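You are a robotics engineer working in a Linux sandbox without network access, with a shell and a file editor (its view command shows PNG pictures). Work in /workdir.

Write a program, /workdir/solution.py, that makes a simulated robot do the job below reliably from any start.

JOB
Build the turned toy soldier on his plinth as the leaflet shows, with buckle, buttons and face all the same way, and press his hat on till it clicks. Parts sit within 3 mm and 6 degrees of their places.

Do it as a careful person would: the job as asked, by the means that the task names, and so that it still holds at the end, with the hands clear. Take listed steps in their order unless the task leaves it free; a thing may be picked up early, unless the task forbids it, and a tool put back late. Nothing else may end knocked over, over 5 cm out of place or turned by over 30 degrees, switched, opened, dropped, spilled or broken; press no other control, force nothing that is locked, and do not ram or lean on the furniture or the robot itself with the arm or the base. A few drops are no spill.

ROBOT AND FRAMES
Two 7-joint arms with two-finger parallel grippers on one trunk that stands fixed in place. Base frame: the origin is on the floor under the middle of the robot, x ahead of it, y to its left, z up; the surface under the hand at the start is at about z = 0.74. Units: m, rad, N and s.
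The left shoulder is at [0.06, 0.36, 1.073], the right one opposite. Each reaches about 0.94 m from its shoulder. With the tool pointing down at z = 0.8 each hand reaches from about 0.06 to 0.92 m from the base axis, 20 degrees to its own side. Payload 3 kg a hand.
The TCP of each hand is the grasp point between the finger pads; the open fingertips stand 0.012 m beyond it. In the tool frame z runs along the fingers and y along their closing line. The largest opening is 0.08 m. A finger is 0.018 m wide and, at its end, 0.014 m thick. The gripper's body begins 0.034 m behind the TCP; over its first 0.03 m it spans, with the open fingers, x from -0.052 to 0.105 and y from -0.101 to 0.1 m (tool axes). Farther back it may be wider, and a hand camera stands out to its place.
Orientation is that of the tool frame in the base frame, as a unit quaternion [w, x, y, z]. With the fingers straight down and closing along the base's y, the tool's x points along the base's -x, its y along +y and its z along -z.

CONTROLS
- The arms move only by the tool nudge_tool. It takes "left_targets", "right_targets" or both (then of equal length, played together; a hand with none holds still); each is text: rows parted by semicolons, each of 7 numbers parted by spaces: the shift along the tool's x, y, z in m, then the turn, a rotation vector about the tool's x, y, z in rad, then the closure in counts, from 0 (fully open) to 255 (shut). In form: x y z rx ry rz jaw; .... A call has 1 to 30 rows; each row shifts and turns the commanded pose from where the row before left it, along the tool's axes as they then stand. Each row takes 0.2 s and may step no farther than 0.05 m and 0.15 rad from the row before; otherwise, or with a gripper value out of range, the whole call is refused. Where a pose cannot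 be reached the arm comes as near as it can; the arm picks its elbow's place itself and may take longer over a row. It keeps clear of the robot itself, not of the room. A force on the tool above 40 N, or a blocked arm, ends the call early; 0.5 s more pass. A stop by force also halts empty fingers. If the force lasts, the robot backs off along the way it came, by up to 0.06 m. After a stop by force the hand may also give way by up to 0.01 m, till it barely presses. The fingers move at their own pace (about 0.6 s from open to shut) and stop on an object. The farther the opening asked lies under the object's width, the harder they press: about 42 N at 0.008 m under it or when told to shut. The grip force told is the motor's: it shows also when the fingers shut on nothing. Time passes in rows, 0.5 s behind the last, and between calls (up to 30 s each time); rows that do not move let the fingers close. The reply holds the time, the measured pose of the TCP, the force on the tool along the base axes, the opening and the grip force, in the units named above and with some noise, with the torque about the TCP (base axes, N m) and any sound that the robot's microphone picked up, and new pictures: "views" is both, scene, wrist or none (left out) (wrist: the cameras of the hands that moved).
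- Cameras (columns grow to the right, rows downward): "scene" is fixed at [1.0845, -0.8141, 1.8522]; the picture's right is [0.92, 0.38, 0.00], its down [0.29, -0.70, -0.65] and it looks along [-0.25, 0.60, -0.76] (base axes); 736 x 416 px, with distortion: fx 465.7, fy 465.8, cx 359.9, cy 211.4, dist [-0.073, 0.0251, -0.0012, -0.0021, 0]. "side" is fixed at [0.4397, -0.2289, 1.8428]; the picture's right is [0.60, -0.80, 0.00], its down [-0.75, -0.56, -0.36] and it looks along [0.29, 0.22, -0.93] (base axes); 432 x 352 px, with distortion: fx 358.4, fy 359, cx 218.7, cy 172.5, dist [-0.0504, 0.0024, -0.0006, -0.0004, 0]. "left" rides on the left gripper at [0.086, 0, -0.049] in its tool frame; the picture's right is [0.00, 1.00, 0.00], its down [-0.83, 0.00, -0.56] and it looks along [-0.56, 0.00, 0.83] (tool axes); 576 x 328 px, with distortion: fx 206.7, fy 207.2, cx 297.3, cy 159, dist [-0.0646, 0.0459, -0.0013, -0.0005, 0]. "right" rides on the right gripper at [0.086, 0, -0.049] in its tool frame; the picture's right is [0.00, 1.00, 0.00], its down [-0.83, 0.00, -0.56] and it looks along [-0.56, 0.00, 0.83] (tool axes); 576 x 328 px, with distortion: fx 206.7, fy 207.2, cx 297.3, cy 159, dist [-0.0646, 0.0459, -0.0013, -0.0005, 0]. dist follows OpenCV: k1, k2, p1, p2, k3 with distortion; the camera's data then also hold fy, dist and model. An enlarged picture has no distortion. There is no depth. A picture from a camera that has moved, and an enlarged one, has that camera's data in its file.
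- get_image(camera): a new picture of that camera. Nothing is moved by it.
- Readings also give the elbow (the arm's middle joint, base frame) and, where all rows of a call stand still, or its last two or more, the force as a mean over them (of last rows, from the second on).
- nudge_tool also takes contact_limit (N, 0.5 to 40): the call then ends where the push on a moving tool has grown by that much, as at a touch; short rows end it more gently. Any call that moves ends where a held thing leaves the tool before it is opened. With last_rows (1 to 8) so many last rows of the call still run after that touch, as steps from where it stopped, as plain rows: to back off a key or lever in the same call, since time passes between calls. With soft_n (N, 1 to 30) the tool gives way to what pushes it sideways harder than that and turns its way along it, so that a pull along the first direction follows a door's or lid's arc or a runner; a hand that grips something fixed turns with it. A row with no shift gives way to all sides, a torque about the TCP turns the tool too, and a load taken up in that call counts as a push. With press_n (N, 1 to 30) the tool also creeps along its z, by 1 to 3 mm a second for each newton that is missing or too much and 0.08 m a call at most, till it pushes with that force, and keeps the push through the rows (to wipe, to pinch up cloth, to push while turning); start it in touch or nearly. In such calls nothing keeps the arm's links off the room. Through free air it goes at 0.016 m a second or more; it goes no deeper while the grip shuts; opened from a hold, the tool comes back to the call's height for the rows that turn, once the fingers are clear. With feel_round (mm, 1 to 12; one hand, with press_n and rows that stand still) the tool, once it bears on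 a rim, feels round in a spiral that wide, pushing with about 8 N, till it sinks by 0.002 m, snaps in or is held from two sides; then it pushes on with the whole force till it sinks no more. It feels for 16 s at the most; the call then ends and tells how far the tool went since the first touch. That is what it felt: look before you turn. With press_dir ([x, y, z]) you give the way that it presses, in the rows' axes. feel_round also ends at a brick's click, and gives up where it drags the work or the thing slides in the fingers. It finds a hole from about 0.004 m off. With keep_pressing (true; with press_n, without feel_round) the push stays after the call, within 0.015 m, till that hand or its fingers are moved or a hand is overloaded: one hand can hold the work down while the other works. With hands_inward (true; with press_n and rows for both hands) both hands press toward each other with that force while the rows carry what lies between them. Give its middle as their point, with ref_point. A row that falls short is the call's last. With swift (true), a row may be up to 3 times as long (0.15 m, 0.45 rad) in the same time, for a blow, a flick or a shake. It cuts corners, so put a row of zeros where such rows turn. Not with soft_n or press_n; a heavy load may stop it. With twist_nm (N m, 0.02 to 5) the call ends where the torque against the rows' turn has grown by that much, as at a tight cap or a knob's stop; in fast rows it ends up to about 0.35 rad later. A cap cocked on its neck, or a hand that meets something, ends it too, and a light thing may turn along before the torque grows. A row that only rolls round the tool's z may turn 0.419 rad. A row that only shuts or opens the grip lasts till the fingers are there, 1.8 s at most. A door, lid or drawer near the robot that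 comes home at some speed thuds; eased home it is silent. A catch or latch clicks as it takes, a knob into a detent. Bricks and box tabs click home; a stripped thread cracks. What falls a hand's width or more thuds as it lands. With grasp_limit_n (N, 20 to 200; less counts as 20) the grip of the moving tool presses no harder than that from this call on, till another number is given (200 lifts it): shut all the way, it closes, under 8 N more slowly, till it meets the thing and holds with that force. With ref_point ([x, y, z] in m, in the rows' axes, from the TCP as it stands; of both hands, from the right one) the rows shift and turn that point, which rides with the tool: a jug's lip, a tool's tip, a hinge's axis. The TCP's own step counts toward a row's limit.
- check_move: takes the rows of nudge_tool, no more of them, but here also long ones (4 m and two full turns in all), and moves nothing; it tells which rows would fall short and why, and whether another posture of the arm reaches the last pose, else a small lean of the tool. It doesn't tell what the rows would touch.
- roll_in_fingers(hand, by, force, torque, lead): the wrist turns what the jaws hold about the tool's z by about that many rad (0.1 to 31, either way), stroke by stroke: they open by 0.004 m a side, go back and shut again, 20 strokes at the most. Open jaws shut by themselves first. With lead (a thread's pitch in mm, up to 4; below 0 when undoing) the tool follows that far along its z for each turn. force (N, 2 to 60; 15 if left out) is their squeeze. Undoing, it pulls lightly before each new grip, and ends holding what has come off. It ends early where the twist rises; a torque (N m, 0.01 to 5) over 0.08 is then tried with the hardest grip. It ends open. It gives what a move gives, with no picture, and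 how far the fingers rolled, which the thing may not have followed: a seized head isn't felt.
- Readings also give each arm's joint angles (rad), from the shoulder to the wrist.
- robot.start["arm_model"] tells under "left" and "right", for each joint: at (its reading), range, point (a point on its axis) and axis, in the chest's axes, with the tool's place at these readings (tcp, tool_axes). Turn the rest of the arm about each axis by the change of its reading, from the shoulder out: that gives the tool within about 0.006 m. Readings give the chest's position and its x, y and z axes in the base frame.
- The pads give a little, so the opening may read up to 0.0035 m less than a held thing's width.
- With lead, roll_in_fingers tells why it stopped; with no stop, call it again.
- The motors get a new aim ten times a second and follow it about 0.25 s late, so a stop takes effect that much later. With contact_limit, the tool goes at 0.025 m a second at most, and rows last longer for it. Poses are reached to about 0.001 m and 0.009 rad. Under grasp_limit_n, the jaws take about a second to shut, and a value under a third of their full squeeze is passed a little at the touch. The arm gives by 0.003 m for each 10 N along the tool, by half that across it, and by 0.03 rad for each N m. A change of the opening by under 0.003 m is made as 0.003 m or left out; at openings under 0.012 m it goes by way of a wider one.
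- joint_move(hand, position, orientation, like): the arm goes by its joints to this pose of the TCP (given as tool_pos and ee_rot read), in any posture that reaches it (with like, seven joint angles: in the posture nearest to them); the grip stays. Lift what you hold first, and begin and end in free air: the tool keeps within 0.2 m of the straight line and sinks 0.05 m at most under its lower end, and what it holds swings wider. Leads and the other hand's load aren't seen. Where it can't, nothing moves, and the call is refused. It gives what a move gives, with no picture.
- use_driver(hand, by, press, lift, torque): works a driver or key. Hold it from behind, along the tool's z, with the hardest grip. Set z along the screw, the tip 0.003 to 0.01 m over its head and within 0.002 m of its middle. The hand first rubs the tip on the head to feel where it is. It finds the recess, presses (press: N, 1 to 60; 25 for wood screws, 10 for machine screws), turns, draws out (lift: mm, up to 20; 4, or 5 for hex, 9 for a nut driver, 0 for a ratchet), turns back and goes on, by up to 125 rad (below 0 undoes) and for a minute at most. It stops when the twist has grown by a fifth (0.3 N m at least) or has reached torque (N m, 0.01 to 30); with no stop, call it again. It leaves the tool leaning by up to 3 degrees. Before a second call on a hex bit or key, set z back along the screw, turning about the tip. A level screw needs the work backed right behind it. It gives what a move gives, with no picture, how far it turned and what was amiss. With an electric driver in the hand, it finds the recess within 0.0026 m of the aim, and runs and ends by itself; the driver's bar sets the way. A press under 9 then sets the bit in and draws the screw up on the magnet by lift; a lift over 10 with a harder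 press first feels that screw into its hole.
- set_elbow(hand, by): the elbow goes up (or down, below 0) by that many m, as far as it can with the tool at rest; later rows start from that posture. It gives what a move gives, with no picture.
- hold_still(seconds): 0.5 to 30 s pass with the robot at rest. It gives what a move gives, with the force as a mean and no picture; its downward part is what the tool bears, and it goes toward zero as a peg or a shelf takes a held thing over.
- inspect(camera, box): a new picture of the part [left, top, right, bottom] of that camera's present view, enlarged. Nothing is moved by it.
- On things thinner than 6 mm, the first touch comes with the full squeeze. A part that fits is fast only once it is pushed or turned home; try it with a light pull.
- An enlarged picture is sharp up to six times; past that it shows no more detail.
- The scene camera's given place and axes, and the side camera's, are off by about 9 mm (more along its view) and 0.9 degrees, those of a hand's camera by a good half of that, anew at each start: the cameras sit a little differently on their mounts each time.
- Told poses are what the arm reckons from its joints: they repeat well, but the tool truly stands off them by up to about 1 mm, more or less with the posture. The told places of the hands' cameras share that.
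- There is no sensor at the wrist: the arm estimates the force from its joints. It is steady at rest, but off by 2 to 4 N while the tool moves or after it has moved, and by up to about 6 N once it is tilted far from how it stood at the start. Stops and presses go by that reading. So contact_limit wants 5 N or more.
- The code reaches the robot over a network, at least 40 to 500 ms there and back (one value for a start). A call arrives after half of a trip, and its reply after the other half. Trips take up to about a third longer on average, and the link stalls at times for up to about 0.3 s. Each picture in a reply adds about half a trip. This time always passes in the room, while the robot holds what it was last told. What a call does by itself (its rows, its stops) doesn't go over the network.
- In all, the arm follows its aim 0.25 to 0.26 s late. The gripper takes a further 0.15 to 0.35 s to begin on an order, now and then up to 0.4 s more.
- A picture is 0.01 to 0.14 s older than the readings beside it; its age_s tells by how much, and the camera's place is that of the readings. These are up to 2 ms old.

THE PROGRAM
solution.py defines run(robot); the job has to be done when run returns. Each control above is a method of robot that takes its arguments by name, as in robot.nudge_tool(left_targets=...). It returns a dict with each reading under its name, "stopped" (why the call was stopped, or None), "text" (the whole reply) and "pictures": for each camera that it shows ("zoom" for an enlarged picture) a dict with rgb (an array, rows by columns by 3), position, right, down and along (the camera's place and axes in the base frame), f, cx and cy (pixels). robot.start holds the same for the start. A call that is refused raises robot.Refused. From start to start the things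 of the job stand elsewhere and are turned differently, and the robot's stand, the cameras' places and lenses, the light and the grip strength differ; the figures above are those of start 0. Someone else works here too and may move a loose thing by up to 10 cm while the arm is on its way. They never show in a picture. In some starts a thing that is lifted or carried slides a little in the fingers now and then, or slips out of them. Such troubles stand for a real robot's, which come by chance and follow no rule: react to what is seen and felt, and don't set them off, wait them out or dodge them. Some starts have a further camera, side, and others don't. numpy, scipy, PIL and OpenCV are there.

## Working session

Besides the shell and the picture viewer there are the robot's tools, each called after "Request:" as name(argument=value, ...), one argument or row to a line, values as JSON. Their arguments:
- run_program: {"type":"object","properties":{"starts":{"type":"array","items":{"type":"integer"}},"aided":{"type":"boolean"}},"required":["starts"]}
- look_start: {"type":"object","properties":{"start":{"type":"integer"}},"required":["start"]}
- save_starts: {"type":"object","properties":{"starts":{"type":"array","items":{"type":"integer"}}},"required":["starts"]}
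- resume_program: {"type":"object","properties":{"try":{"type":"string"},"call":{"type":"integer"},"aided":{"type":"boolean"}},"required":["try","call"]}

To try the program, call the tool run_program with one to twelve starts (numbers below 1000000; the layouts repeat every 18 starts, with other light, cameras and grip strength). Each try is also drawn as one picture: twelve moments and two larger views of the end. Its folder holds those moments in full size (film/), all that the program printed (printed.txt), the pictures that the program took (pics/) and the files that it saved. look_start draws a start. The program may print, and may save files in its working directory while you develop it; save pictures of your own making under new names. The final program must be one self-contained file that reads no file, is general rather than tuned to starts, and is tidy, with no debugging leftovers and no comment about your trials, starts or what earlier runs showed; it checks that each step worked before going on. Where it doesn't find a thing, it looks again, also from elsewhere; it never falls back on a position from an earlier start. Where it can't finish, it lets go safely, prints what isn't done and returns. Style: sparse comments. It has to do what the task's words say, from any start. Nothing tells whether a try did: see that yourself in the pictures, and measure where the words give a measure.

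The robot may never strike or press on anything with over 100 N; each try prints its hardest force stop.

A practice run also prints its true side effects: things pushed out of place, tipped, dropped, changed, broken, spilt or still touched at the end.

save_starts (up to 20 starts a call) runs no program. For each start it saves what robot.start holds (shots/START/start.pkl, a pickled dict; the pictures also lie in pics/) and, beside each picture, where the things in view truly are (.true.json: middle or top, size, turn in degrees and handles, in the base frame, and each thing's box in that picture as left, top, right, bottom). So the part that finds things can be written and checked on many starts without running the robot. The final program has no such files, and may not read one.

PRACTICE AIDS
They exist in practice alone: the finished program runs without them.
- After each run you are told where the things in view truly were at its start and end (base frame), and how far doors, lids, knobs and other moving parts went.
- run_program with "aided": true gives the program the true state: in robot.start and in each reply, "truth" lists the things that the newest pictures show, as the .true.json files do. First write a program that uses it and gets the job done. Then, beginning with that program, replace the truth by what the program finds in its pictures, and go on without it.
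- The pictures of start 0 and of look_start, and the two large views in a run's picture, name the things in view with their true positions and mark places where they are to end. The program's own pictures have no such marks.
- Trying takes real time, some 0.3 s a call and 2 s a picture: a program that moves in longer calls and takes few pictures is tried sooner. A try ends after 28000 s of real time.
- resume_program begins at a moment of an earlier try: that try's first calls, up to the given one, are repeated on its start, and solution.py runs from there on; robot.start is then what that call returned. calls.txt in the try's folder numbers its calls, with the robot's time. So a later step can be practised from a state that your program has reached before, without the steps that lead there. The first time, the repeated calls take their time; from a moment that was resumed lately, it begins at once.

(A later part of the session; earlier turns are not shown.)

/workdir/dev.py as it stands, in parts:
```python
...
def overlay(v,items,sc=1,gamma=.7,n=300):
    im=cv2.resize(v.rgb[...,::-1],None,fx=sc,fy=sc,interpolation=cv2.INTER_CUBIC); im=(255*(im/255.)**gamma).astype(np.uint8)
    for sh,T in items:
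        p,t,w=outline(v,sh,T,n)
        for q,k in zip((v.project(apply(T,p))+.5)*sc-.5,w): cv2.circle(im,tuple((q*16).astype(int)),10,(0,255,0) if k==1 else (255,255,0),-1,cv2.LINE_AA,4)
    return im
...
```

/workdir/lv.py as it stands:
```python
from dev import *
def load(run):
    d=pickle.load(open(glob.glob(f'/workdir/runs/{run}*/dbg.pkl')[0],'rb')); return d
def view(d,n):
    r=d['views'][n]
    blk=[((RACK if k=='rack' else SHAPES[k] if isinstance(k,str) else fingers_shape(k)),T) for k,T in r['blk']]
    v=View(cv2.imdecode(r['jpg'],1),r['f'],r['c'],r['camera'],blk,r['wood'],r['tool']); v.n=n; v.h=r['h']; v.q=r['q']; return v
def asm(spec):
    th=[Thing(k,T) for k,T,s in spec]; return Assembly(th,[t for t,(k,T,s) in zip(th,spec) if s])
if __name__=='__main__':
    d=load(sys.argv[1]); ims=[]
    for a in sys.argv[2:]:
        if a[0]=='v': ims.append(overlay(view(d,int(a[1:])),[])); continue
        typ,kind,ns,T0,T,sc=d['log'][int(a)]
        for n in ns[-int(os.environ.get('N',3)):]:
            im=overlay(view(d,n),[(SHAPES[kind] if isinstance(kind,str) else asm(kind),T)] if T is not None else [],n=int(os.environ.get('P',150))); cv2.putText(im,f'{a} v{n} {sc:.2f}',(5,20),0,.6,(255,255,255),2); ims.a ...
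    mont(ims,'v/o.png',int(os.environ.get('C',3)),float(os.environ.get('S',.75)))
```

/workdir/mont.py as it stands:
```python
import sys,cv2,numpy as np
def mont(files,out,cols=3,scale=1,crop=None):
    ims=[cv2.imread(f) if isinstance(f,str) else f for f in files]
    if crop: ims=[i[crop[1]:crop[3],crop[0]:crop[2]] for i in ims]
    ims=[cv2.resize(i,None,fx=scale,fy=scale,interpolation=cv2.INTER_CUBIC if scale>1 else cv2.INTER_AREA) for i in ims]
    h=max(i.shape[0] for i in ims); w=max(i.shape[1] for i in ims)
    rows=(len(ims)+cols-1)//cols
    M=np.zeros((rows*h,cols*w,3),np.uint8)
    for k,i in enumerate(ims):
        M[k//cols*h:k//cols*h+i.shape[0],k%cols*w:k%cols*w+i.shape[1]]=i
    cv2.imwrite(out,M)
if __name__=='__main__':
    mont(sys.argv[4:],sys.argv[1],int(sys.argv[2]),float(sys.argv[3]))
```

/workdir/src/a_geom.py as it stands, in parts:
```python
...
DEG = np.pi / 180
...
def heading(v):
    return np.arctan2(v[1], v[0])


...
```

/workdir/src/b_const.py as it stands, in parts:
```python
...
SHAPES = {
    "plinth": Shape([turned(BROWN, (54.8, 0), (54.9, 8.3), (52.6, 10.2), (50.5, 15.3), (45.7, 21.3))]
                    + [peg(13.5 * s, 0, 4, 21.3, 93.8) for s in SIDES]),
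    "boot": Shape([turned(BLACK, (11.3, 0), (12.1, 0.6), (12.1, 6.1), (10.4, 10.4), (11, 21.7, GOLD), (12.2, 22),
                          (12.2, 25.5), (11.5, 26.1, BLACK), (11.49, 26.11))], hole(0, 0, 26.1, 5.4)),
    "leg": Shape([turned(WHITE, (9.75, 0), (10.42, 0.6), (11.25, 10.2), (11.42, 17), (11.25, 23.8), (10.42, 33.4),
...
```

View /workdir/v/o.png

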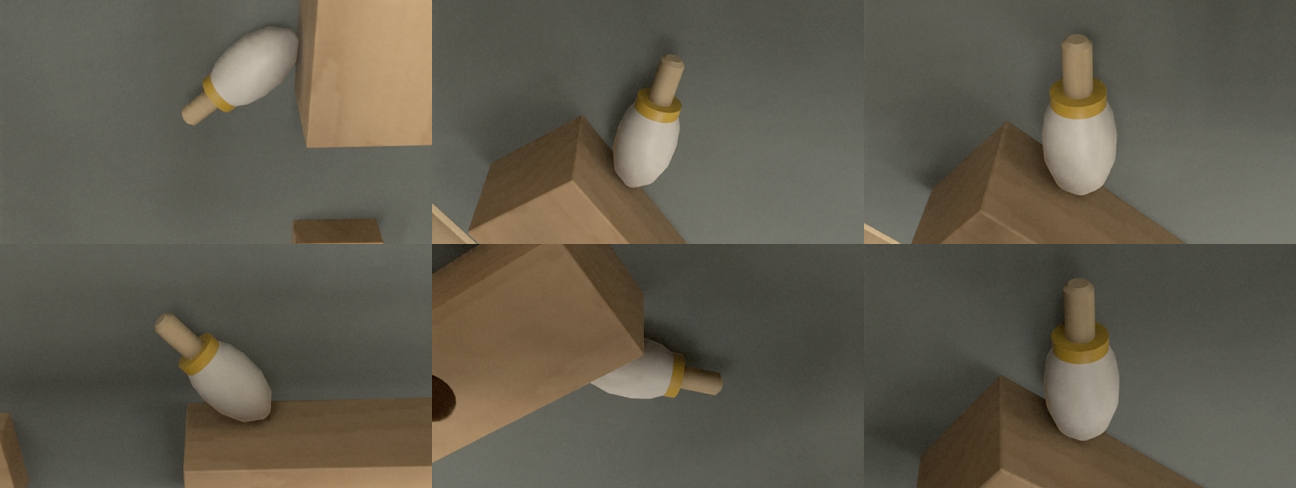

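```bash
cd /workdir && cat dev.py && cat > t3.py <<'E'
from lv import *
d=load('017_start3')
hb=[t for t in d['things'] if t[0]=='head board'][0]
print(hb[1].round(4), heading(hb[1][:3,0])/DEG)
ims=[overlay(view(d,n),[(SHAPES['head board'],hb[1])],n=3000) for n in (148,149,150,163,164,8,9,10,11,12,13,14)]
mont(ims,'v/o.png',3,.75)
E
python3 t3.py; ls shots/3; python3 -c "
import json
for t in json.load(open('shots/3/pics/000_scene.true.json')) if isinstance(json.load(open('shots/3/pics/000_scene.true.json')),list) else json.load(open('shots/3/pics/000_scene.true.json')).items(): print(str(t)[:200])" 2>&1 | head -30
```

```text
import pickle,sys,glob,json,os,time,re
for _f in sorted(glob.glob('/workdir/src/*.py')): exec(compile(open(_f).read(),_f,'exec'))
from mont import mont
np.set_printoptions(precision=2,suppress=True,linewidth=170)
KIND={'dowelled plinth':'plinth','boot':'boot','trouser leg':'leg','coat skirt':'skirt','belt':'belt','buttoned chest':'chest','shoulder yoke':'yoke','arm':'arm','painted head':'head','hat brim':'brim','tall hat':'hat','plume':'plume','soldier head board':'head board','soldier body board':'body board'}
def truth(s):
    seen={}
    for f in glob.glob(f'/workdir/shots/{s%18}/pics/*.true.json'):
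        for t in json.load(open(f))['things']: seen[(t['name'],tuple(t['centre']))]=dict(t,kind=KIND[t['name']])
    return list(seen.values())
def truepose(t):
    R=rot_z(t['yaw']*DEG)@rot_x(t['tilt']*DEG); return pose(np.array(t['centre'])-R@[0,0,t['size'][2]/2],R)
def overlay(v,items,sc=1,gamma=.7,n=300):
    im=cv2.resize(v.rgb[...,::-1],None,fx=sc,fy=sc,interpolation=cv2.INTER_CUBIC); im=(255*(im/255.)**gamma).astype(np.uint8)
    for sh,T in items:
        p,t,w=outline(v,sh,T,n)
        for q,k in zip((v.project(apply(T,p))+.5)*sc-.5,w): cv2.circle(im,tuple((q*16).astype(int)),10,(0,255,0) if k==1 else (255,255,0),-1,cv2.LINE_AA,4)
    return im
SURV={int(d.split('start')[-1]):d for d in glob.glob('/workdir/runs/01[12]_start*') if os.path.exists(d+'/data.pkl')}
def survey_views(s):
    L=pickle.load(open(SURV[s]+'/data.pkl','rb')); M=pickle.load(open('/workdir/mounts.pkl','rb'))[s]; out=[]
    for l in L:
        if l['tag']!='finger':
            v=View(l['rgb'],l['f'],l['c'],l['tool']@M[l['h']],[(fingers_shape(80),l['tool'])]); v.tag=l['tag']; v.h=l['h']; v.tool=l['tool']; out.append(v)
    for h in('left','right'):
        w=table_tint([v for v in out if v.h==h and v.tag=='wide'][0])
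        for v in out:
            if v.h==h: v.wood=w
    return out
[[ 1.   -0.    0.    0.74]
 [ 0.    1.   -0.   -0.31]
 [-0.    0.    1.    0.74]
 [ 0.    0.    0.    1.  ]] 0.0955319089043126
pics
start.pkl
('time_s', 0.0)
('things', [{'name': 'dowelled plinth', 'centre': [0.732, -0.019, 0.787], 'size': [0.11, 0.11, 0.094], 'yaw': -50.0, 'tilt': 0, 'foot_top_z': [0.74, 0.834], 'box': [319, 190, 362, 237]}, {'name': 'boo
```

View /workdir/v/o.png

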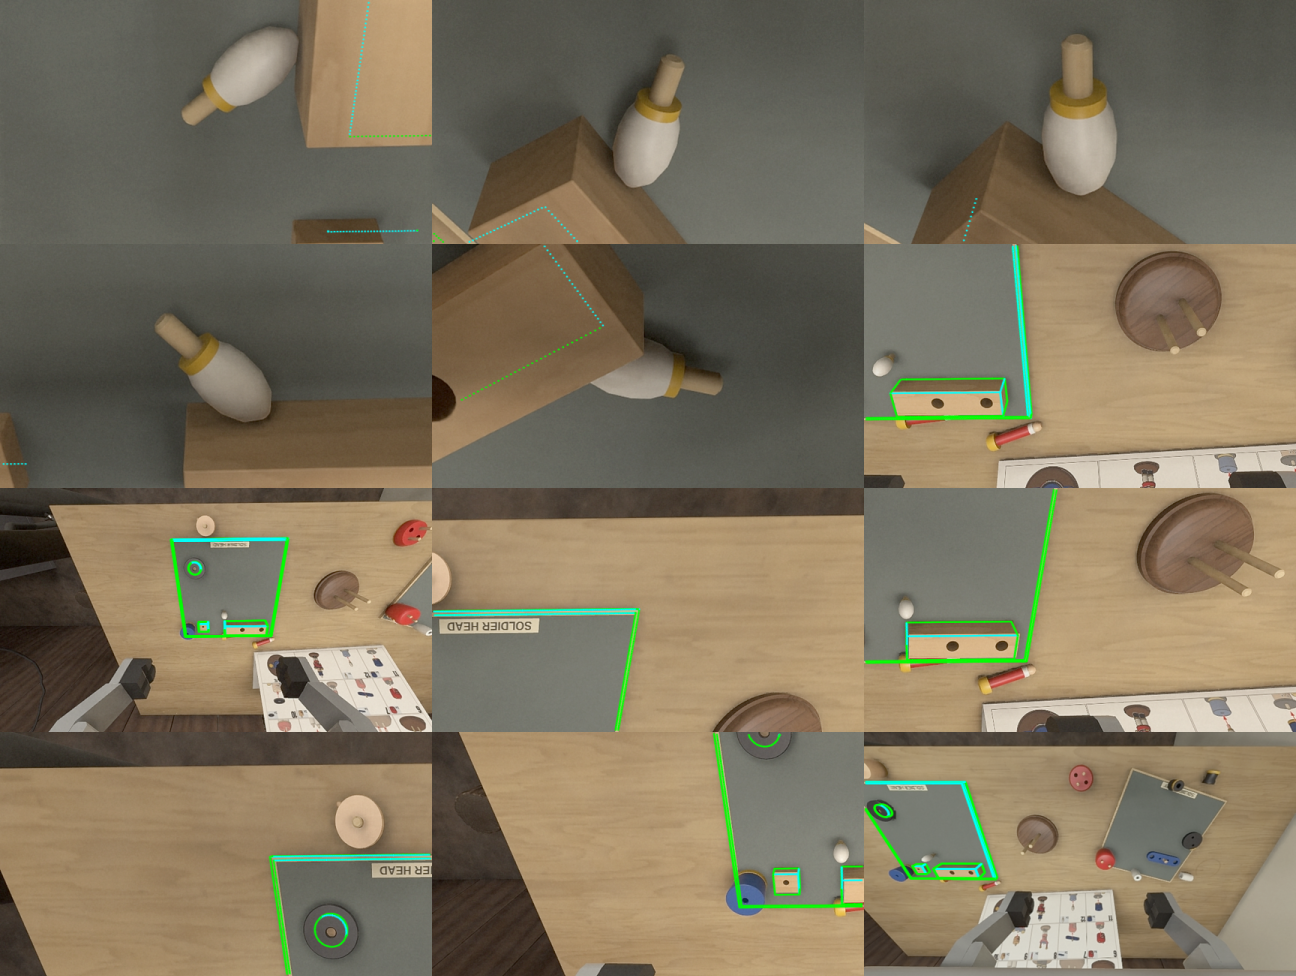

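```bash
cd /workdir && cat runs/017_start3/printed.txt | cut -c1-200 | head -20; n=$(grep -n "do_step arm" runs/017_start3/log.txt | head -1 | cut -d: -f1); tail -n +$n runs/017_start3/log.txt | grep -v "  measure" | cut -c1-200 | head -70
```

```text
Looking again: stopped in row 2 (right hand): the force on the tool changed by as much as was asked; the commanded pose now lies on the row's line, as far along as the tool got
Looking again: stopped in row 3 (right hand): the force on the tool changed by as much as was asked; the commanded pose now lies on the row's line, as far along as the tool got
Looking again: stopped in row 1 (right hand): the force on the tool changed by as much as was asked; the commanded pose now lies on the row's line, as far along as the tool got
Looking again: stopped in row 3 (right hand): the force on the tool changed by as much as was asked; the commanded pose now lies on the row's line, as far along as the tool got
Looking again: stopped in row 3 (right hand): the force on the tool changed by as much as was asked; the commanded pose now lies on the row's line, as far along as the tool got
Looking again: stopped in row 1 (right hand): the force on the tool changed by as much as was asked; the commanded pose now lies on the row's line, as far along as the tool got
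Not built in: plume
done 13 clock 1333 real 1876 cpu 180 views 226
 634.7 do_step arm
 634.7 study arm
 645.0   pin 141 arm [98] 0.77 [ 903.4 -196.1  748.4] tilt 85.7 yaw 20.0
 651.6   pin 142 arm [98, 99] 0.81 [ 903.7 -196.   748.3] tilt 85.5 yaw 19.7
 651.6 PLAN right arm None
 651.6 shift arm
 651.6 PLAN right arm cost 2.46 rough True w 13 open 66 toolz [0.41, -0.07, -0.91] -> [-0.41, -0.08, -0.91] end [ 700.3 -233.   757.4]
 651.6 grasp arm
 662.5   open 66 -> 65.8
 674.0   homed [-0.4  0.7  0.3] F [-2.3 -1.1  0.8]
 676.4   glide {'step': 0.003, 'contact_limit': 7} tcp [ 904.3 -203.6  764.6] miss d [-0.4 -0.2 -0.1] r [ 0.  -0.1 -0.3] F [-1.6 -0.9  1. ] w 65.8
 678.1   glide {'step': 0.0012, 'contact_limit': 7} tcp [ 907.8 -203.5  759.8] miss d [ 0.7 -0.2  0.4] r [ 0.  -0.1 -0.3] F [-1.8 -1.7  1.4] w 65.8
 682.1   open 0 -> 20.6
 684.9 set_down
 696.5   glide {'step': 0.004, 'contact_limit': 8} tcp [ 656.7 -241.7  783.5] miss d [ 0.2 -0.  -0.1] r [-0.1 -0.1 -0.1] F [-0.1 -1.   1.8] w 20.6
 698.7   glide {'step': 0.0015, 'contact_limit': 6} tcp [ 656.4 -241.8  771.8] miss d [-0.1 -0.1  0.2] r [-0.1 -0.2 -0.2] F [-1.5 -0.9  1.6] w 20.3
 698.7 let_go
 700.0   open 20 -> 20.6
 702.9 do_step arm
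 702.9 study arm
 707.3   pin 147 arm [102] 0.65 [ 701.  -245.4  759.6] tilt 95.1 yaw -105.8
 711.8   pin 148 arm [102, 103] 0.84 [ 703.2 -246.5  757.8] tilt 85.2 yaw -106.9
 711.8 PLAN right arm cost 1.21 rough False w 21 open 28 toolz [0.07, -0.08, -0.99] -> [-0.16, 0.97, -0.18] end [753.  -47.  846.8]
 711.8 grasp arm
 717.5   open 28 -> 27.8
 724.6   homed [-0.  -0.4  0.2] F [-1.3 -0.7  1.6]
 726.2   glide {'step': 0.003, 'contact_limit': 7} tcp [ 673.6 -235.9  774.7] miss d [ 0.1 -0.2  0.3] r [0.1 0.2 0.1] F [-0.6 -1.3  1.2] w 27.8
 728.0   glide {'step': 0.0012, 'contact_limit': 7} tcp [ 674.7 -236.5  768.4] miss d [ 0.8 -0.   0.2] r [0.1 0.2 0.1] F [-0.6 -1.6  0.9] w 27.8
 731.0   open 0 -> 19.4
 733.7 start_on arm
 739.6 locate_guide arm
 754.1   homed [-0.2 -0.1  1. ] F [-0.1 -2.1  0. ]
 756.5   glide {'step': 0.001, 'contact_limit': 6} tcp [755.  -55.8 961. ] miss d [-0.1  0.4  1.1] r [-0.1  0.2 -0.1] F [-0.9 -1.6  0.2] w 19.4
 756.5 push_home arm
 761.9   glide {'step': 0.002, 'contact_limit': 8} tcp [755.4 -56.3 914.4] miss d [ 0.3 -0.1  0.7] r [-0.1  0.2 -0.1] F [ 0.5 -1.2  1.5] w 19.4
 761.9 let_go
 763.1   open 28 -> 28.4
 766.0 check_seat arm arm
 773.6   seat error arm 1.0 -0.7 0.1
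 773.6 do_step arm
 773.6 study arm
 779.0   pin 166 arm [111] 0.88 [ 864.2 -297.8  758.2] tilt 85.4 yaw 6.4
 785.2   pin 167 arm [111, 112] 0.77 [ 864.2 -298.1  757.7] tilt 85.4 yaw 7.5
 785.2 PLAN right arm cost 1.51 rough False w 21 open 28 toolz [0.12, 0.11, -0.99] -> [0.62, -0.76, -0.17] end [707.3   9.4 845.6]
 785.2 grasp arm
 789.1   open 28 -> 28.4
 796.1   homed [0.1 0.9 0.7] F [-1.6 -0.6  0.9]
 797.6   glide {'step': 0.003, 'contact_limit': 7} tcp [ 866.  -332.6  774.4] miss d [-0.4  0.3  0. ] r [-0.2  0.3  0.2] F [-1.2 -1.   1.7] w 28.4
 799.2   glide {'step': 0.0012, 'contact_limit': 7} tcp [ 867.5 -331.9  769.3] miss d [-0.2  0.1  0.2] r [-0.2  0.3  0.2] F [0.1 0.2 1.8] w 28.4
 801.9   open 0 -> 19.4
 804.7 start_on arm
 812.1 locate_guide arm
 824.5   homed [-0.4 -0.1 -0. ] F [-4.5 -4.8 -0.7]
 826.7   glide {'step': 0.001, 'contact_limit': 6} tcp [700.5  16.4 964. ] miss d [-0.6 -0.4 -0.4] r [0.1 0.2 0.2] F [-3.8 -5.1  0. ] w 19.1
 826.7 push_home arm
 832.1   glide {'step': 0.002, 'contact_limit': 8} tcp [701.   15.9 915.2] miss d [-0.1 -0.9 -1.6] r [0.  0.2 0.1] F [-4.3 -3.8 -0.1] w 19.1
 832.1 let_go
 833.3   open 28 -> 28.1
 836.3 check_seat arm arm
 843.7   seat error arm 0.8 -0.3 0.2
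 843.7 do_step head
 843.7 study head
 848.3   pin 185 head [120] 0.76 [ 572.7 -362.9  765. ] tilt 0.0 yaw -39.0
 857.2   pin 186 head [120, 121] 0.71 [ 572.5 -363.3  765.4] tilt 0.1 yaw -39.0
 864.0   pin 187 head [120, 121, 122] 0.67 [ 572.6 -363.1  765.3] tilt 0.1 yaw -39.5
 864.0 PLAN right head cost 0.42 rough False w 39 open 49 toolz [0.32, 0.12, -0.94] -> [0.34, 0.06, -0.94] end [731.  -19.  900.6]
 864.0 grasp head
 871.1   open 49 -> 49.6
 877.3   homed [ 0.2 -0.5 -0. ] F [-1.8 -1.4  1.7]
 878.9   glide {'step': 0.003, 'contact_limit': 7} tcp [ 570.8 -361.8  768.8] miss d [0.2 0.3 0.3] r [ 0.2 -0.1 -0. ] F [-0.9 -1.6  0.9] w 49.6
```

```bash
cd /workdir && grep -B4 -A1 "left the tool\|slipped out" runs/01[5-7]_start*/log.txt | grep -v "TROUBLE\|^--" | sed 's#runs/##; s#/log.txt##' | cut -c1-150 | head -90; python3 lv.py 017_start1 261 263 266 273 276 v170
```

```text
016_start11- 464.3   measure 106 belt [77] 0.24 d [ 3.  -0.1 -2. ] r [ 0.2  4.1 -0.4]
016_start11- 468.5 locate_guide belt
016_start11- 473.6   measure 107 soldier [78, 79] 0.83 d [-0.  -0.6 -0.5] r [ 0.  -0.1 -0.4]
016_start11- 473.6   measure 108 soldier [78, 79] 0.93 d [ 0.  -0.  -0.1] r [-0.  0. -0.]
016_start11: 477.2   STOP left stopped in row 9 (left hand): the held thing left the tool; the commanded pose is now the measured one
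016_start11- 477.2 regain
016_start5- 172.6   measure 30 boot [37] 0.45 d [-0.5 -0.2 -0.7] r [-0.  -4.5  0. ]
016_start5- 172.6   measure 31 boot [37] 0.51 d [-0.5  0.   0.1] r [ 0.  -1.6 -0. ]
016_start5- 172.6   measure 32 boot [37] 0.32 d [-0.6 -0.  -1.1] r [-0.2 -6.4 -0.1]
016_start5- 172.6   measure 33 boot [37] 0.87 d [5.9 0.1 1.4] r [-0.3 21.9 -0.3]
016_start5: 177.2   STOP left stopped (left hand): the held thing left the tool; the commanded pose is now the measured one
016_start5- 177.2 regain
016_start5- 234.6   glide {'step': 0.0012, 'contact_limit': 7} tcp [709.5 183.9 774.1] miss d [ 0.4 -0.4 -0.3] r [-0.   0.1 -0. ] F [-0.8 -0.2  0. ] w
016_start5- 235.6   measure 38 boot [52, 53] 0.97 d [ 0.1  0.1 -0.1] r [-0.2 -0.1  0. ]
016_start5- 235.6   measure 39 boot [53] 0.95 d [0.  0.1 0. ] r [-0.  0. -0.]
016_start5- 237.0   open 0 -> 22.3
016_start5: 239.7   STOP left stopped in row 3 (left hand): the held thing left the tool; the commanded pose is now the measured one
016_start5- 239.7 regain
016_start5- 868.9   glide {'step': 0.0012, 'contact_limit': 7} tcp [ 650.5 -259.9  767.7] miss d [-0.1 -0.5 -0.3] r [ 0.2 -0.   0. ] F [ 1.1 -1.9  0.3
016_start5- 870.0   measure 178 arm [143, 144] 0.77 d [0. 0. 0.] r [-0. -0.  0.]
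016_start5- 870.0   measure 179 arm [144] 0.74 d [ 0.1  0.  -0. ] r [0. 0. 0.]
016_start5- 871.4   open 0 -> 19.4
016_start5: 874.1   STOP right stopped in row 3 (right hand): the held thing left the tool; the commanded pose is now the measured one
016_start5- 874.1 regain
017_start4-1110.4   measure 252 hat [165] 0.28 d [-1.7 -0.   0.9] r [ 0.  -0.2 -0. ]
017_start4-1110.4   measure 253 hat [165] 0.41 d [ 1.9 -0.  -1.7] r [-0.1  9.9 -0. ]
017_start4-1110.4   measure 254 hat [165] 0.19 d [ 0.1 -0.1 -0.9] r [ 0.1 -4.6 -0.1]
017_start4-1110.4   measure 255 hat [165] 0.21 d [ 1.1 -0.  -0.8] r [0.  3.8 0. ]
017_start4:1112.5   STOP right stopped (right hand): the held thing left the tool; the commanded pose is now the measured
017_start4-1112.5 regain
017_start9- 323.6   measure 67 leg [53] 0.28 d [ 0.7 -0.3  0. ] r [ 0.3  2.3 -0.1]
017_start9- 323.6   measure 68 leg [53] 0.33 d [ 3.9 -0.1 -1. ] r [-0.8  3.4 -0.1]
017_start9- 323.6   measure 69 leg [53] 0.24 d [ 1.6  0.  -1.2] r [-0.2 -2.3  0.1]
017_start9- 323.6   measure 70 leg [53] 0.21 d [-0.5  0.   0.4] r [-0.1  2.7 -0. ]
017_start9: 325.9   STOP left stopped (left hand): the held thing left the tool; the commanded pose is now the measured 
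017_start9- 325.9 regain
017_start9- 632.4   measure 134 chest [101] 0.27 d [-0.7  0.1  0.6] r [-0.  -2.3  0. ]
017_start9- 632.4   measure 135 chest [101] 0.34 d [ 0.1  0.  -0.5] r [ 0.1 -0.5 -0. ]
017_start9- 632.4   measure 136 chest [101] 0.22 d [ 0.5  0.1 -0.2] r [ 0.  -1.6  0.2]
017_start9- 632.4   measure 137 chest [101] 0.42 d [ 1.4 -0.  -0.9] r [-0.   2.8  0. ]
017_start9: 635.9   STOP left stopped (left hand): the held thing left the tool; the commanded pose is now the measured 
017_start9- 635.9 regain
017_start9- 899.3   measure 163 chest [129] 0.30 d [ 0.6  0.  -0.7] r [ 0.2 -1.   0. ]
017_start9- 899.3   measure 164 chest [129] 0.29 d [-0.7  0.1  0.2] r [ 0.1 -0.5  0. ]
017_start9- 899.3   measure 165 chest [129] 0.32 d [-0.6  0.  -0.2] r [ 0.  -0.6  0. ]
017_start9- 899.3   measure 166 chest [129] 0.25 d [-0.5  0.1  0.4] r [0.1 1.  0.1]
017_start9: 903.0   STOP left stopped (left hand): the held thing left the tool; the commanded pose is now the measured 
017_start9- 903.0 regain
017_start9-1443.5   measure 271 head [205] 0.53 d [1.  0.  0.4] r [ 0.  -7.7  0. ]
017_start9-1443.5   measure 272 head [205] 0.38 d [ 1.8 -0.1 -0.8] r [ 0.   0.2 -0. ]
017_start9-1443.5   measure 273 head [205] 0.38 d [ 1.9 -0.   0.6] r [ -0.2 -10.7  -0.1]
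017_start9-1443.5   measure 274 head [205] 0.31 d [ 1.8 -0.1 -1.1] r [-0.   0.4  0. ]
017_start9:1446.2   STOP right stopped (right hand): the held thing left the tool; the commanded pose is now the measured
017_start9-1446.2 regainTraceback (most recent call last):
  File "/workdir/lv.py", line 14, in <module>
    typ,kind,ns,T0,T,sc=d['log'][int(a)]
                        ~~~~~~~~^^^^^^^^
IndexError: list index out of range
```

View /workdir/v/o.png

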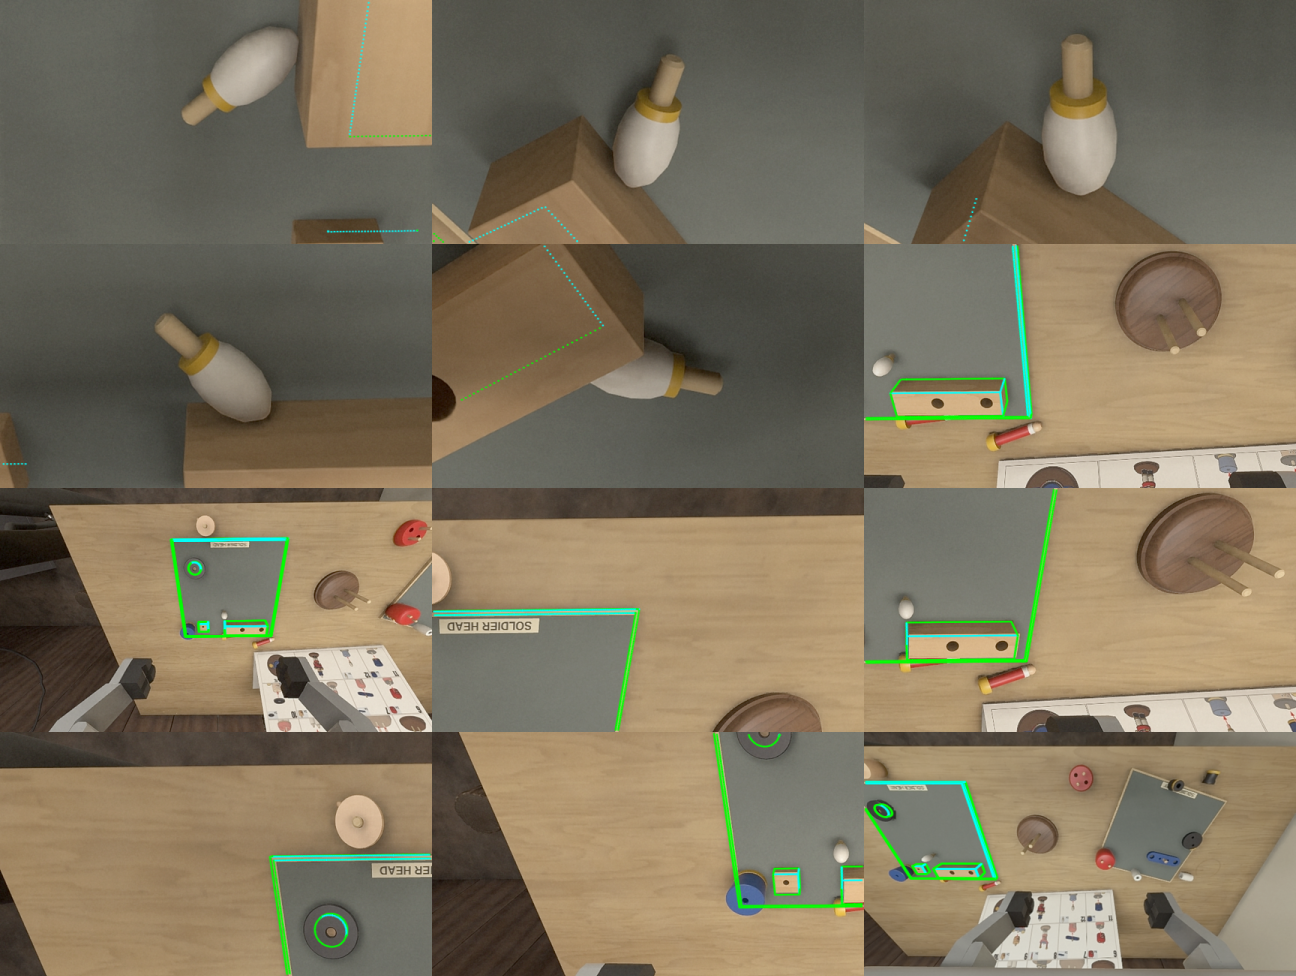

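```bash
cd /workdir && sed -i "s#runs/{run}\*/dbg.pkl#runs/{run}/dbg.pkl#" lv.py && N=1 S=1 python3 lv.py 017_start1 261 263 266 273 276 v163
```

```text
(no output)
```

View /workdir/v/o.png

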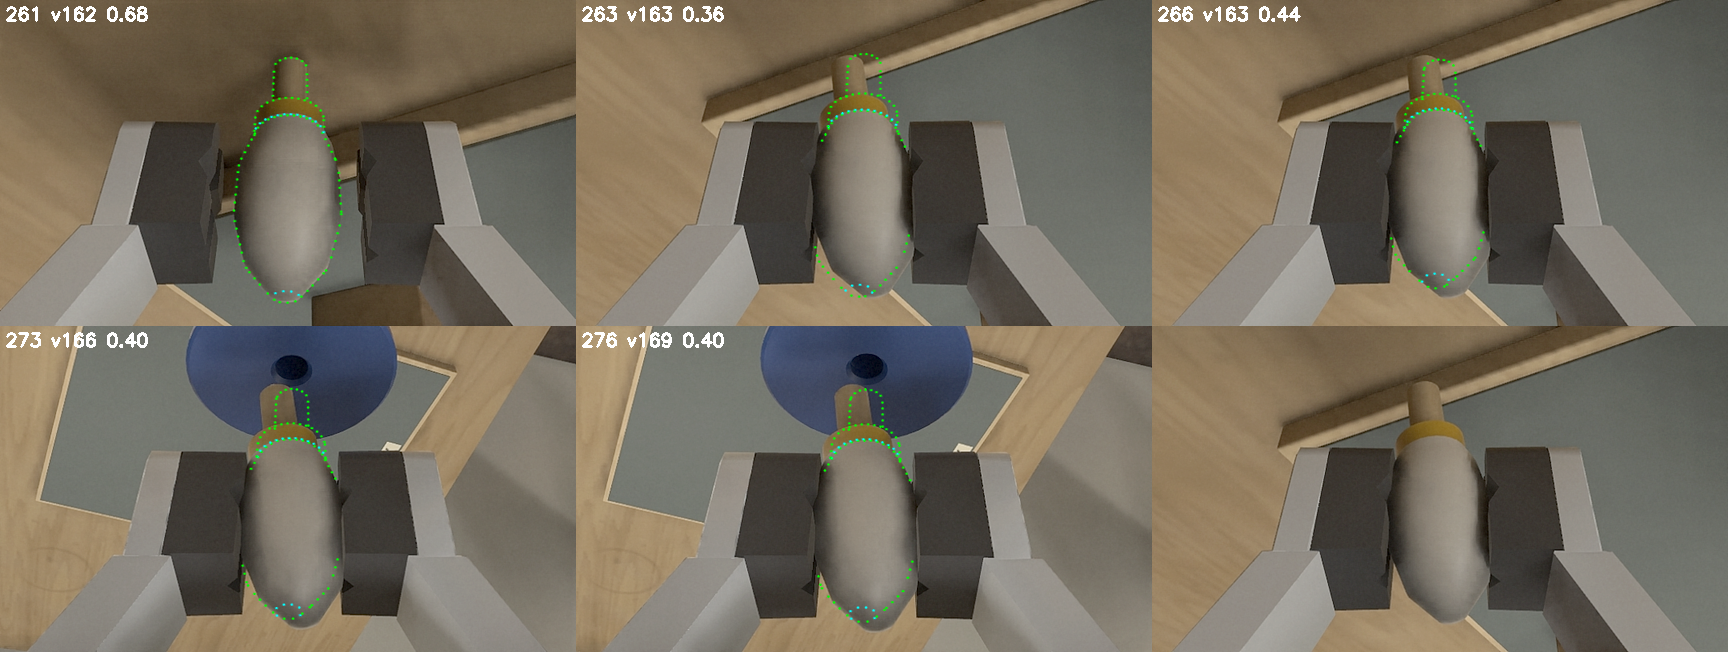

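```bash
cd /workdir && n=$(grep -n "push_home hat" runs/017_start8/log.txt | head -1 | cut -d: -f1); tail -n +$n runs/017_start8/log.txt | cut -c1-200 | head -40; echo; grep -n -B12 -A3 "TROUBLE" runs/017_start10/log.txt | grep -v "^[0-9]*-      " | cut -c1-220 | head -120
```

```text
1143.5 push_home hat
1144.5   glide {'step': 0.002, 'contact_limit': 8} tcp [648.9  40.9 970.9] miss d [ 0.2 -0.  -0.8] r [-0.1  0.  -0. ] F [-1.7  1.5  0. ] w 41.1
1148.3   STOP right stopped in row 15 (right hand): the force on the tool changed by as much as was asked; the
1148.3   TEXT heard: snap
1148.3   glide {'step': 0.001, 'contact_limit': 16} tcp [648.8  41.8 966.5] miss d [0.1 0.9 9.3] r [ 0.2 -0.3  0.2] F [-2.3  0.7  0.4] w 40.3
1149.2 let_go
1150.8   open 49 -> 49.4
1153.7 check_seat hat hat
1158.6   measure 240 soldier [157] 0.31 d [-1.7 -1.4  0.3] r [ 0.   0.  -0.1]
1158.6 TROUBLE the plinth is not where it was
1158.6 regain
1158.6 free_hands
1160.2 scan
1183.2 find_plinth
1183.2 take_stock
1183.2   wall 0.6760000000000014 
      leaflet 0.67 [1017.    54.5  864.2] tilt 1 
      body board 0.58 [763.4 300.2 743.8] tilt 0 
      head board 0.59 [ 739.7 -283.1  758. ] tilt 0 
      plinth 1.00 [648.9  40.8 784.8] tilt 0 
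      plume 0.79 [ 733.1 -268.2  766. ] tilt 1 
      hat 1.00 [648.7  41.  953.8] tilt 0
1183.2 do_step hat
1183.2   seat error hat 0.0 0.0 0.0
1183.2 PLAN left hat cost 0.08 rough False w 42 open 49 toolz [-0.17, 0.01, -0.99] -> [-0.17, 0.01, -0.99] end [648.7  40.9 938.1]
1183.2 grasp hat
1186.8   open 49 -> 48.9
1189.3   measure 241 hat [170] 0.20 d [-0.2 -1.9 -0.2] r [ 0.1 -0.2  0. ]
1189.3   measure 242 hat [170] 0.80 d [-0.6 -1.   1.2] r [-0.   0.3  0. ]
1189.3 TROUBLE the hat has moved
1189.3 regain
1189.3 free_hands
1190.7   open 49 -> 48.9
1190.7 scan
1208.3 find_plinth
1208.3 take_stock
1208.3   wall 0.6760000000000014 
      leaflet 0.67 [1017.    54.5  864.2] tilt 1 
      body board 0.58 [763.4 300.2 743.8] tilt 0 
      head board 0.59 [ 739.7 -283.1  758. ] tilt 0 

282- 685.2   measure 106 chest [85, 86] 0.72 d [-0.1  0.   0.1] r [-0.  -0.1  0. ]
283- 685.2   measure 107 chest [86] 0.71 d [-0.1  0.  -0. ] r [ 0. -0.  0.]
284- 687.5   open 0 -> 50.4
285- 690.5 start_on chest
286- 691.7   measure 108 chest [87] 0.65 d [-0.1  0.1 -0. ] r [ 0.1 -0.1  0.2]
287- 691.7   measure 109 chest [87] 0.66 d [-0.2  0.  -0. ] r [ 0.2 -0.1  0.4]
288- 691.7   measure 110 chest [87] 0.67 d [-0.8  0.  -1.3] r [ 0.2 -6.   0.4]
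289- 691.7   measure 111 chest [87] 0.53 d [0.6 0.  0.1] r [-0.   2.4 -0.1]
290- 691.7   measure 112 chest [87] 0.36 d [-1.6 -0.1 -1.7] r [-0.  -8.1 -0. ]
291- 691.7   measure 113 chest [87] 0.49 d [0.5 0.  1. ] r [-0.   2.7  0.1]
292- 691.7   measure 114 chest [87] 0.40 d [ 1.1 -0.1 -0.5] r [-0.1 -0.8 -0. ]
293- 691.7   measure 115 chest [87] 0.43 d [0.5 0.  1. ] r [-0.   2.2 -0. ]
294: 694.0 TROUBLE move refused: it found no way there; nothing moved
295- 694.0 regain
296- 694.0 free_hands
297- 695.4   measure 116 chest [88] 0.11 d [ 0.2 -0.   0.3] r [-0.  -0.4 -0. ]
--
341- 789.2   measure 129 chest [104, 105] 0.65 d [0.1 0.1 0.2] r [ 0.1  0.  -0.1]
342- 789.2   measure 130 chest [105] 0.64 d [0.1 0.1 0.1] r [-0. -0.  0.]
343- 791.5   open 0 -> 50.4
344- 794.5 start_on chest
345- 795.7   measure 131 chest [106] 0.64 d [ 0.3  0.1 -0.1] r [-0.1 -0.   0. ]
346- 795.7   measure 132 chest [106] 0.62 d [ 0.5  0.1 -0.2] r [-0.1 -0.1  0.1]
347- 795.7   measure 133 chest [106] 0.55 d [-0.4  0.  -0.6] r [ 0.  -5.3 -0. ]
348- 795.7   measure 134 chest [106] 0.37 d [-1.1 -0.   0.3] r [ 0.1 -0.9  0.1]
349- 795.7   measure 135 chest [106] 0.34 d [ 0.6  0.  -0.7] r [-0.  -3.   0.1]
350- 795.7   measure 136 chest [106] 0.38 d [-0.1 -0.  -0.2] r [ 0.1  0.1 -0.1]
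351- 795.7   measure 137 chest [106] 0.22 d [-0.4  0.   0.2] r [-0.  -1.6  0.1]
352- 795.7   measure 138 chest [106] 0.31 d [-0.7 -0.   0.2] r [-0.   0.7 -0. ]
353: 801.1 TROUBLE move refused: it found no way there; nothing moved
354- 801.1 regain
355- 801.1 free_hands
356- 802.5   measure 139 chest [107] 0.65 d [-0.   0.  -0.1] r [-0.1 -0.2 -0. ]
--
441- 958.8   measure 173 yoke [134] 0.45 d [-0.5 -0.1  0.4] r [ 0.1  1.9 -0.1]
442- 964.0 locate_guide yoke
443- 970.5   measure 174 soldier [135, 136] 0.56 d [-1.3  0.3 -0.4] r [0.  0.1 0.1]
444- 970.5   measure 175 soldier [135, 136] 0.60 d [ 0.1  0.  -0.2] r [0.  0.  0.2]
445- 975.2   measure 176 yoke [137] 0.19 d [0.2 0.  0.3] r [-0.   0.1 -0. ]
446- 975.2   measure 177 yoke [137] 0.26 d [-0.1  0.   0.6] r [-0.1 -0.3  0.1]
447- 975.2   measure 178 yoke [137] 0.23 d [-0.6  0.1  1. ] r [-0.1 -2.   0.2]
448- 975.2   measure 179 yoke [137] 0.31 d [-0.4  0.   0.7] r [-0.1  0.1  0.2]
449- 975.2   measure 180 yoke [137] 0.34 d [ 1.2  0.1 -0.5] r [-0.1  0.4  0.6]
450- 975.2   measure 181 yoke [137] 0.30 d [-0.5  0.1  0.4] r [-0.3 -2.8  0.3]
451- 975.2   measure 182 yoke [137] 0.31 d [-0.3  0.1  0.4] r [-0.1  0.2  0.3]
452- 975.2   measure 183 yoke [137] 0.38 d [0.1 0.3 0.4] r [-0.6 -1.5  0.4]
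453: 975.2 TROUBLE the yoke does not sit in the fingers as it should
454- 975.2 regain
455- 975.2 free_hands
456- 980.9   measure 184 yoke [138] 0.25 d [0.2 0.  0.3] r [-0.   0.1  0. ]
--
517-1105.7   pin 204 arm [160] 0.73 [ 919.  -393.1  753.9] tilt 76.8 yaw -78.0
518-1113.9   pin 205 arm [160, 161] 0.77 [ 919.6 -393.4  753.3] tilt 76.9 yaw -73.9
519-1113.9 PLAN right arm cost 1.29 rough False w 21 open 28 toolz [0.28, 0.07, -0.96] -> [-0.2, 0.84, -0.5] end [ 779.9 -147.   851.5]
520-1113.9 grasp arm
521-1117.8   open 28 -> 27.8
522-1123.6   measure 206 arm [162] 0.63 d [ 0.1 -0.2  0.2] r [-0.3  1.1 -0.2]
523-1123.6   measure 207 arm [162] 0.64 d [-0. -0. -0.] r [-0.   0.1 -0. ]
524-1127.3   homed [ 0.4  0.2 -0.1] F [-0.8  0.  -1.4]
525-1129.0   glide {'step': 0.003, 'contact_limit': 7} tcp [ 891.5 -400.2  772.8] miss d [-0.4 -0.2 -0.2] r [-0.  -0.2  0.2] F [-1.9  1.5 -0.2] w 27.8
526-1130.9   glide {'step': 0.0012, 'contact_limit': 7} tcp [ 893.4 -399.4  766.8] miss d [-0.9 -0.3 -0.6] r [-0.  -0.2  0.2] F [-1.5  0.9 -1.5] w 27.8
527-1132.1   measure 208 arm [162, 163] 0.64 d [-0.2 -0.   0. ] r [-0.   0.1 -0. ]
528-1132.1   measure 209 arm [163] 0.00 d [0. 0. 0.] r [0. 0. 0.]
529:1132.1 TROUBLE the arm has moved
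530-1132.1 regain
531-1132.1 free_hands
532-1133.7   open 28 -> 27.8
--
549-1176.8   pin 210 arm [176] 0.84 [ 919.4 -393.3  753.2] tilt 76.0 yaw -76.6
550-1181.8   pin 211 arm [176, 177] 0.79 [ 919.5 -393.6  753.6] tilt 76.9 yaw -76.2
551-1181.8 PLAN right arm cost 1.31 rough False w 21 open 28 toolz [0.3, 0.0, -0.95] -> [-0.2, 0.84, -0.5] end [ 779.9 -147.   851.5]
552-1181.8 grasp arm
553-1185.4   open 28 -> 27.6
554-1188.2   measure 212 arm [178] 0.61 d [ 0.1 -0.1  0.2] r [-0.3  1.1 -0.3]
555-1188.2   measure 213 arm [178] 0.62 d [-0. -0.  0.] r [-0.   0.1 -0. ]
556-1190.1   homed [ 0.2  0.2 -0.1] F [-1.1  1.  -1.9]
557-1191.8   glide {'step': 0.003, 'contact_limit': 7} tcp [ 891.4 -398.6  773.6] miss d [-0.2  0.4 -0.3] r [ 0.1 -0.3 -0.2] F [-0.5  0.9 -0.2] w 27.6
558-1193.5   glide {'step': 0.0012, 'contact_limit': 7} tcp [ 894.  -398.7  767.9] miss d [ 0.4  0.6 -0.4] r [ 0.1 -0.3 -0.2] F [-1.1  0.3 -0.3] w 27.6
559-1194.7   measure 214 arm [178, 179] 0.62 d [-0.1 -0.   0.1] r [-0.   0.1 -0. ]
560-1194.7   measure 215 arm [179] 0.00 d [0. 0. 0.] r [0. 0. 0.]
561:1194.7 TROUBLE the arm has moved
562-1194.7 regain
563-1194.7 free_hands
564-1196.2   open 28 -> 27.6
--
581-1232.5   pin 216 arm [192] 0.82 [ 919.4 -393.2  753.3] tilt 75.4 yaw -79.3
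582-1240.5   pin 217 arm [192, 193] 0.77 [ 919.5 -393.4  753.7] tilt 76.9 yaw -76.7
583-1240.5 PLAN right arm cost 1.23 rough False w 21 open 28 toolz [0.29, 0.02, -0.96] -> [-0.2, 0.84, -0.5] end [ 779.9 -147.   851.5]
584-1240.5 grasp arm
585-1243.9   open 28 -> 27.8
586-1247.2   measure 218 arm [194] 0.62 d [ 0.1 -0.3  0.1] r [-0.3  1.2 -0.2]
587-1247.2   measure 219 arm [194] 0.61 d [-0. -0. -0.] r [-0.   0.1 -0. ]
588-1249.2   homed [-0.4 -0.3 -0.1] F [-0.2 -1.7  0.7]
589-1250.9   glide {'step': 0.003, 'contact_limit': 7} tcp [ 892.  -399.   773.9] miss d [-0.2 -0.1  0.1] r [-0.2 -0.2  0.2] F [-2.   0.  -0.2] w 27.8
590-1252.8   glide {'step': 0.0012, 'contact_limit': 7} tcp [ 893.1 -399.1  768.4] miss d [-0.6 -0.1  0.5] r [-0.2 -0.2  0.2] F [-1.9  0.2 -0.8] w 27.8
591-1254.0   measure 220 arm [194, 195] 0.62 d [-0.1 -0.   0. ] r [-0.   0.1 -0. ]
592-1254.0   measure 221 arm [195] 0.00 d [0. 0. 0.] r [0. 0. 0.]
593:1254.0 TROUBLE the arm has moved
594-1254.0 regain
595-1254.0 free_hands
596-1255.6   open 28 -> 27.8
--
613-1292.6   pin 222 arm [208] 0.83 [ 919.5 -393.2  753.4] tilt 75.6 yaw -76.3
614-1300.6   pin 223 arm [208, 209] 0.79 [ 919.5 -393.4  753.6] tilt 77.0 yaw -76.7
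615-1300.6 PLAN right arm cost 1.22 rough False w 21 open 28 toolz [0.29, 0.02, -0.96] -> [-0.2, 0.84, -0.5] end [ 779.9 -147.   851.5]
616-1300.6 grasp arm
617-1304.0   open 28 -> 28.3
618-1307.4   measure 224 arm [210] 0.74 d [ 0.4 -0.3  0.5] r [ 0.  -0.1  0. ]
619-1307.4   measure 225 arm [210] 0.74 d [ 0. -0. -0.] r [-0. -0. -0.]
620-1311.1   homed [-0.5  0.3  0.1] F [-1.3  0.1 -2.3]
621-1312.8   glide {'step': 0.003, 'contact_limit': 7} tcp [ 891.9 -399.8  772.2] miss d [-0.3 -0.3 -0.5] r [-0.1  0.2  0. ] F [-2.1 -0.1 -1.6] w 28.3
622-1314.3   glide {'step': 0.0012, 'contact_limit': 7} tcp [ 893.8 -399.1  768.5] miss d [ 0.1 -0.2  0.2] r [-0.1  0.1  0. ] F [-1.4  0.8 -0.8] w 28.3
623-1315.5   measure 226 arm [210, 211] 0.75 d [ 0.1  0.  -0. ] r [ 0. -0. -0.]
624-1315.5   measure 227 arm [211] 0.00 d [0. 0. 0.] r [0. 0. 0.]
625:1315.5 TROUBLE the arm has moved
626-1315.5 regain
627-1315.5 free_hands
628-1321.3 scan
--
644-1359.6   pin 228 arm [224] 0.83 [ 919.3 -393.3  753. ] tilt 76.3 yaw -76.3
```

```bash
cd /workdir && grep -n -B10 -A3 "TROUBLE" runs/017_start6/log.txt | grep -v "^[0-9]*-      " | cut -c1-260 | head -70;  grep -n -B14 -A3 "TROUBLE" runs/017_start7/log.txt | grep -v "^[0-9]*-      " | cut -c1-200 | head -30
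```

```text
101- 225.2 let_go
102- 226.7   open 31 -> 31.2
103- 229.7 check_seat boot boot
104- 236.5   measure 36 soldier [39] 0.78 d [-0.8 -0.8  0.1] r [-0.  -0.1  0.8]
105- 236.5   measure 37 boot [39] 0.89 d [-0.  -0.1 -0.2] r [-0.2  0.  -0.1]
106- 236.5   seat error boot 0.1 -0.2 0.2
107- 236.5 do_step leg
108- 236.5 study leg
109- 240.1   pin 38 leg [40] 0.65 [859.6 242.4 765.1] tilt 0.1 yaw 0.5
110- 246.0   pin 39 leg [40, 41] 0.22 [859.7 242.3 764.9] tilt 0.1 yaw -1.6
111: 246.0 TROUBLE the leg is not where it was
112- 246.0 regain
113- 246.0 free_hands
114- 247.9 scan
--
366- 716.5   open 0 -> 19.8
367- 719.4 start_on arm
368- 720.5   measure 151 arm [120] 0.75 d [-0.   0.1 -0.1] r [ 0.  -0.1 -0.2]
369- 720.5   measure 152 arm [120] 0.79 d [ 0.7  0.1 -0.4] r [-0.  -0.1 -0.2]
370- 720.5   measure 153 arm [120] 0.59 d [-1.3 -0.  -0.5] r [ 0.  -3.6  0. ]
371- 720.5   measure 154 arm [120] 0.39 d [ 0.6 -0.  -0.6] r [0.  1.1 0. ]
372- 720.5   measure 155 arm [120] 0.44 d [-2.5  0.1  1. ] r [-0.1 -0.9 -0.3]
373- 720.5   measure 156 arm [120] 0.38 d [ 4.6 -0.1 -2.1] r [-0.   2.6  0.1]
374- 720.5   measure 157 arm [120] 0.53 d [0.3 0.1 0.3] r [0.1 1.9 0.1]
375- 720.5   measure 158 arm [120] 0.38 d [ 3.5 -0.1 -0.4] r [-0.   4.4  0.1]
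376: 725.5 TROUBLE move refused: it found no way there; nothing moved
377- 725.5 regain
378- 725.5 free_hands
379- 726.7   measure 159 arm [121] 0.75 d [ 0.  -0.  -0.1] r [ 0.   0.1 -0. ]
--
400- 757.0 do_step arm
401- 757.0 study arm
402- 769.7   pin 160 arm [134] 0.76 [ 870.5 -247.1  757.5] tilt 85.6 yaw -176.7
403- 776.1   STOP right stopped (right hand): the force on the tool passed its limit at 40 N (the readings are fro
404: 776.1 TROUBLE stopped (right hand): the force on the tool passed its limit at 40 N (the readings are from after the stop); the commanded pose is now the measured one
405- 776.1 regain
406- 776.1 free_hands
407- 777.2 scan
374- 849.1   glide {'step': 0.003, 'contact_limit': 7} tcp [ 794.5 -197.8  771.2] miss d [-0.6 -0.1 -0.9] r [0.1 0.1 0.1] F [ 0.8 -0.9  0.4] w 27.4
375- 850.9   glide {'step': 0.0012, 'contact_limit': 7} tcp [ 797.3 -196.8  766.8] miss d [-0.1  0.1 -0.9] r [0.1 0.1 0.1] F [-1.2 -2.7  0.3] w 27.4
376- 852.2   measure 168 arm [106, 107] 0.67 d [-0.1 -0.   0.1] r [ 0. -0.  0.]
377- 852.2   measure 169 arm [107] 0.61 d [-0.  -0.   0.1] r [ 0.  -0.1  0. ]
378- 854.3   open 0 -> 19.5
379- 857.6 start_on arm
380- 858.9   measure 170 arm [108] 0.00 d [0. 0. 0.] r [0. 0. 0.]
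381- 858.9   measure 171 arm [108] 0.00 d [0. 0. 0.] r [0. 0. 0.]
382- 858.9   measure 172 arm [108] 0.00 d [0. 0. 0.] r [0. 0. 0.]
383- 858.9   measure 173 arm [108] 0.05 d [ 0.1 -0.   0.1] r [-0.  -0.4 -0. ]
384- 858.9   measure 174 arm [108] 0.05 d [-0.  -0.  -0.1] r [-0.   0.1 -0. ]
385- 858.9   measure 175 arm [108] 0.08 d [ 0.1 -0.  -0.2] r [-0.  -0.5 -0. ]
386- 858.9   measure 176 arm [108] 0.10 d [-0.8 -0.  -0.1] r [-0.  -0.2 -0. ]
387- 858.9   measure 177 arm [108] 0.18 d [ 0.  -0.   0.3] r [-0. -0.  0.]
388: 858.9 TROUBLE the arm does not sit in the fingers as it should
389- 858.9 regain
390- 858.9 free_hands
391- 862.7   open 28 -> 28.1
```

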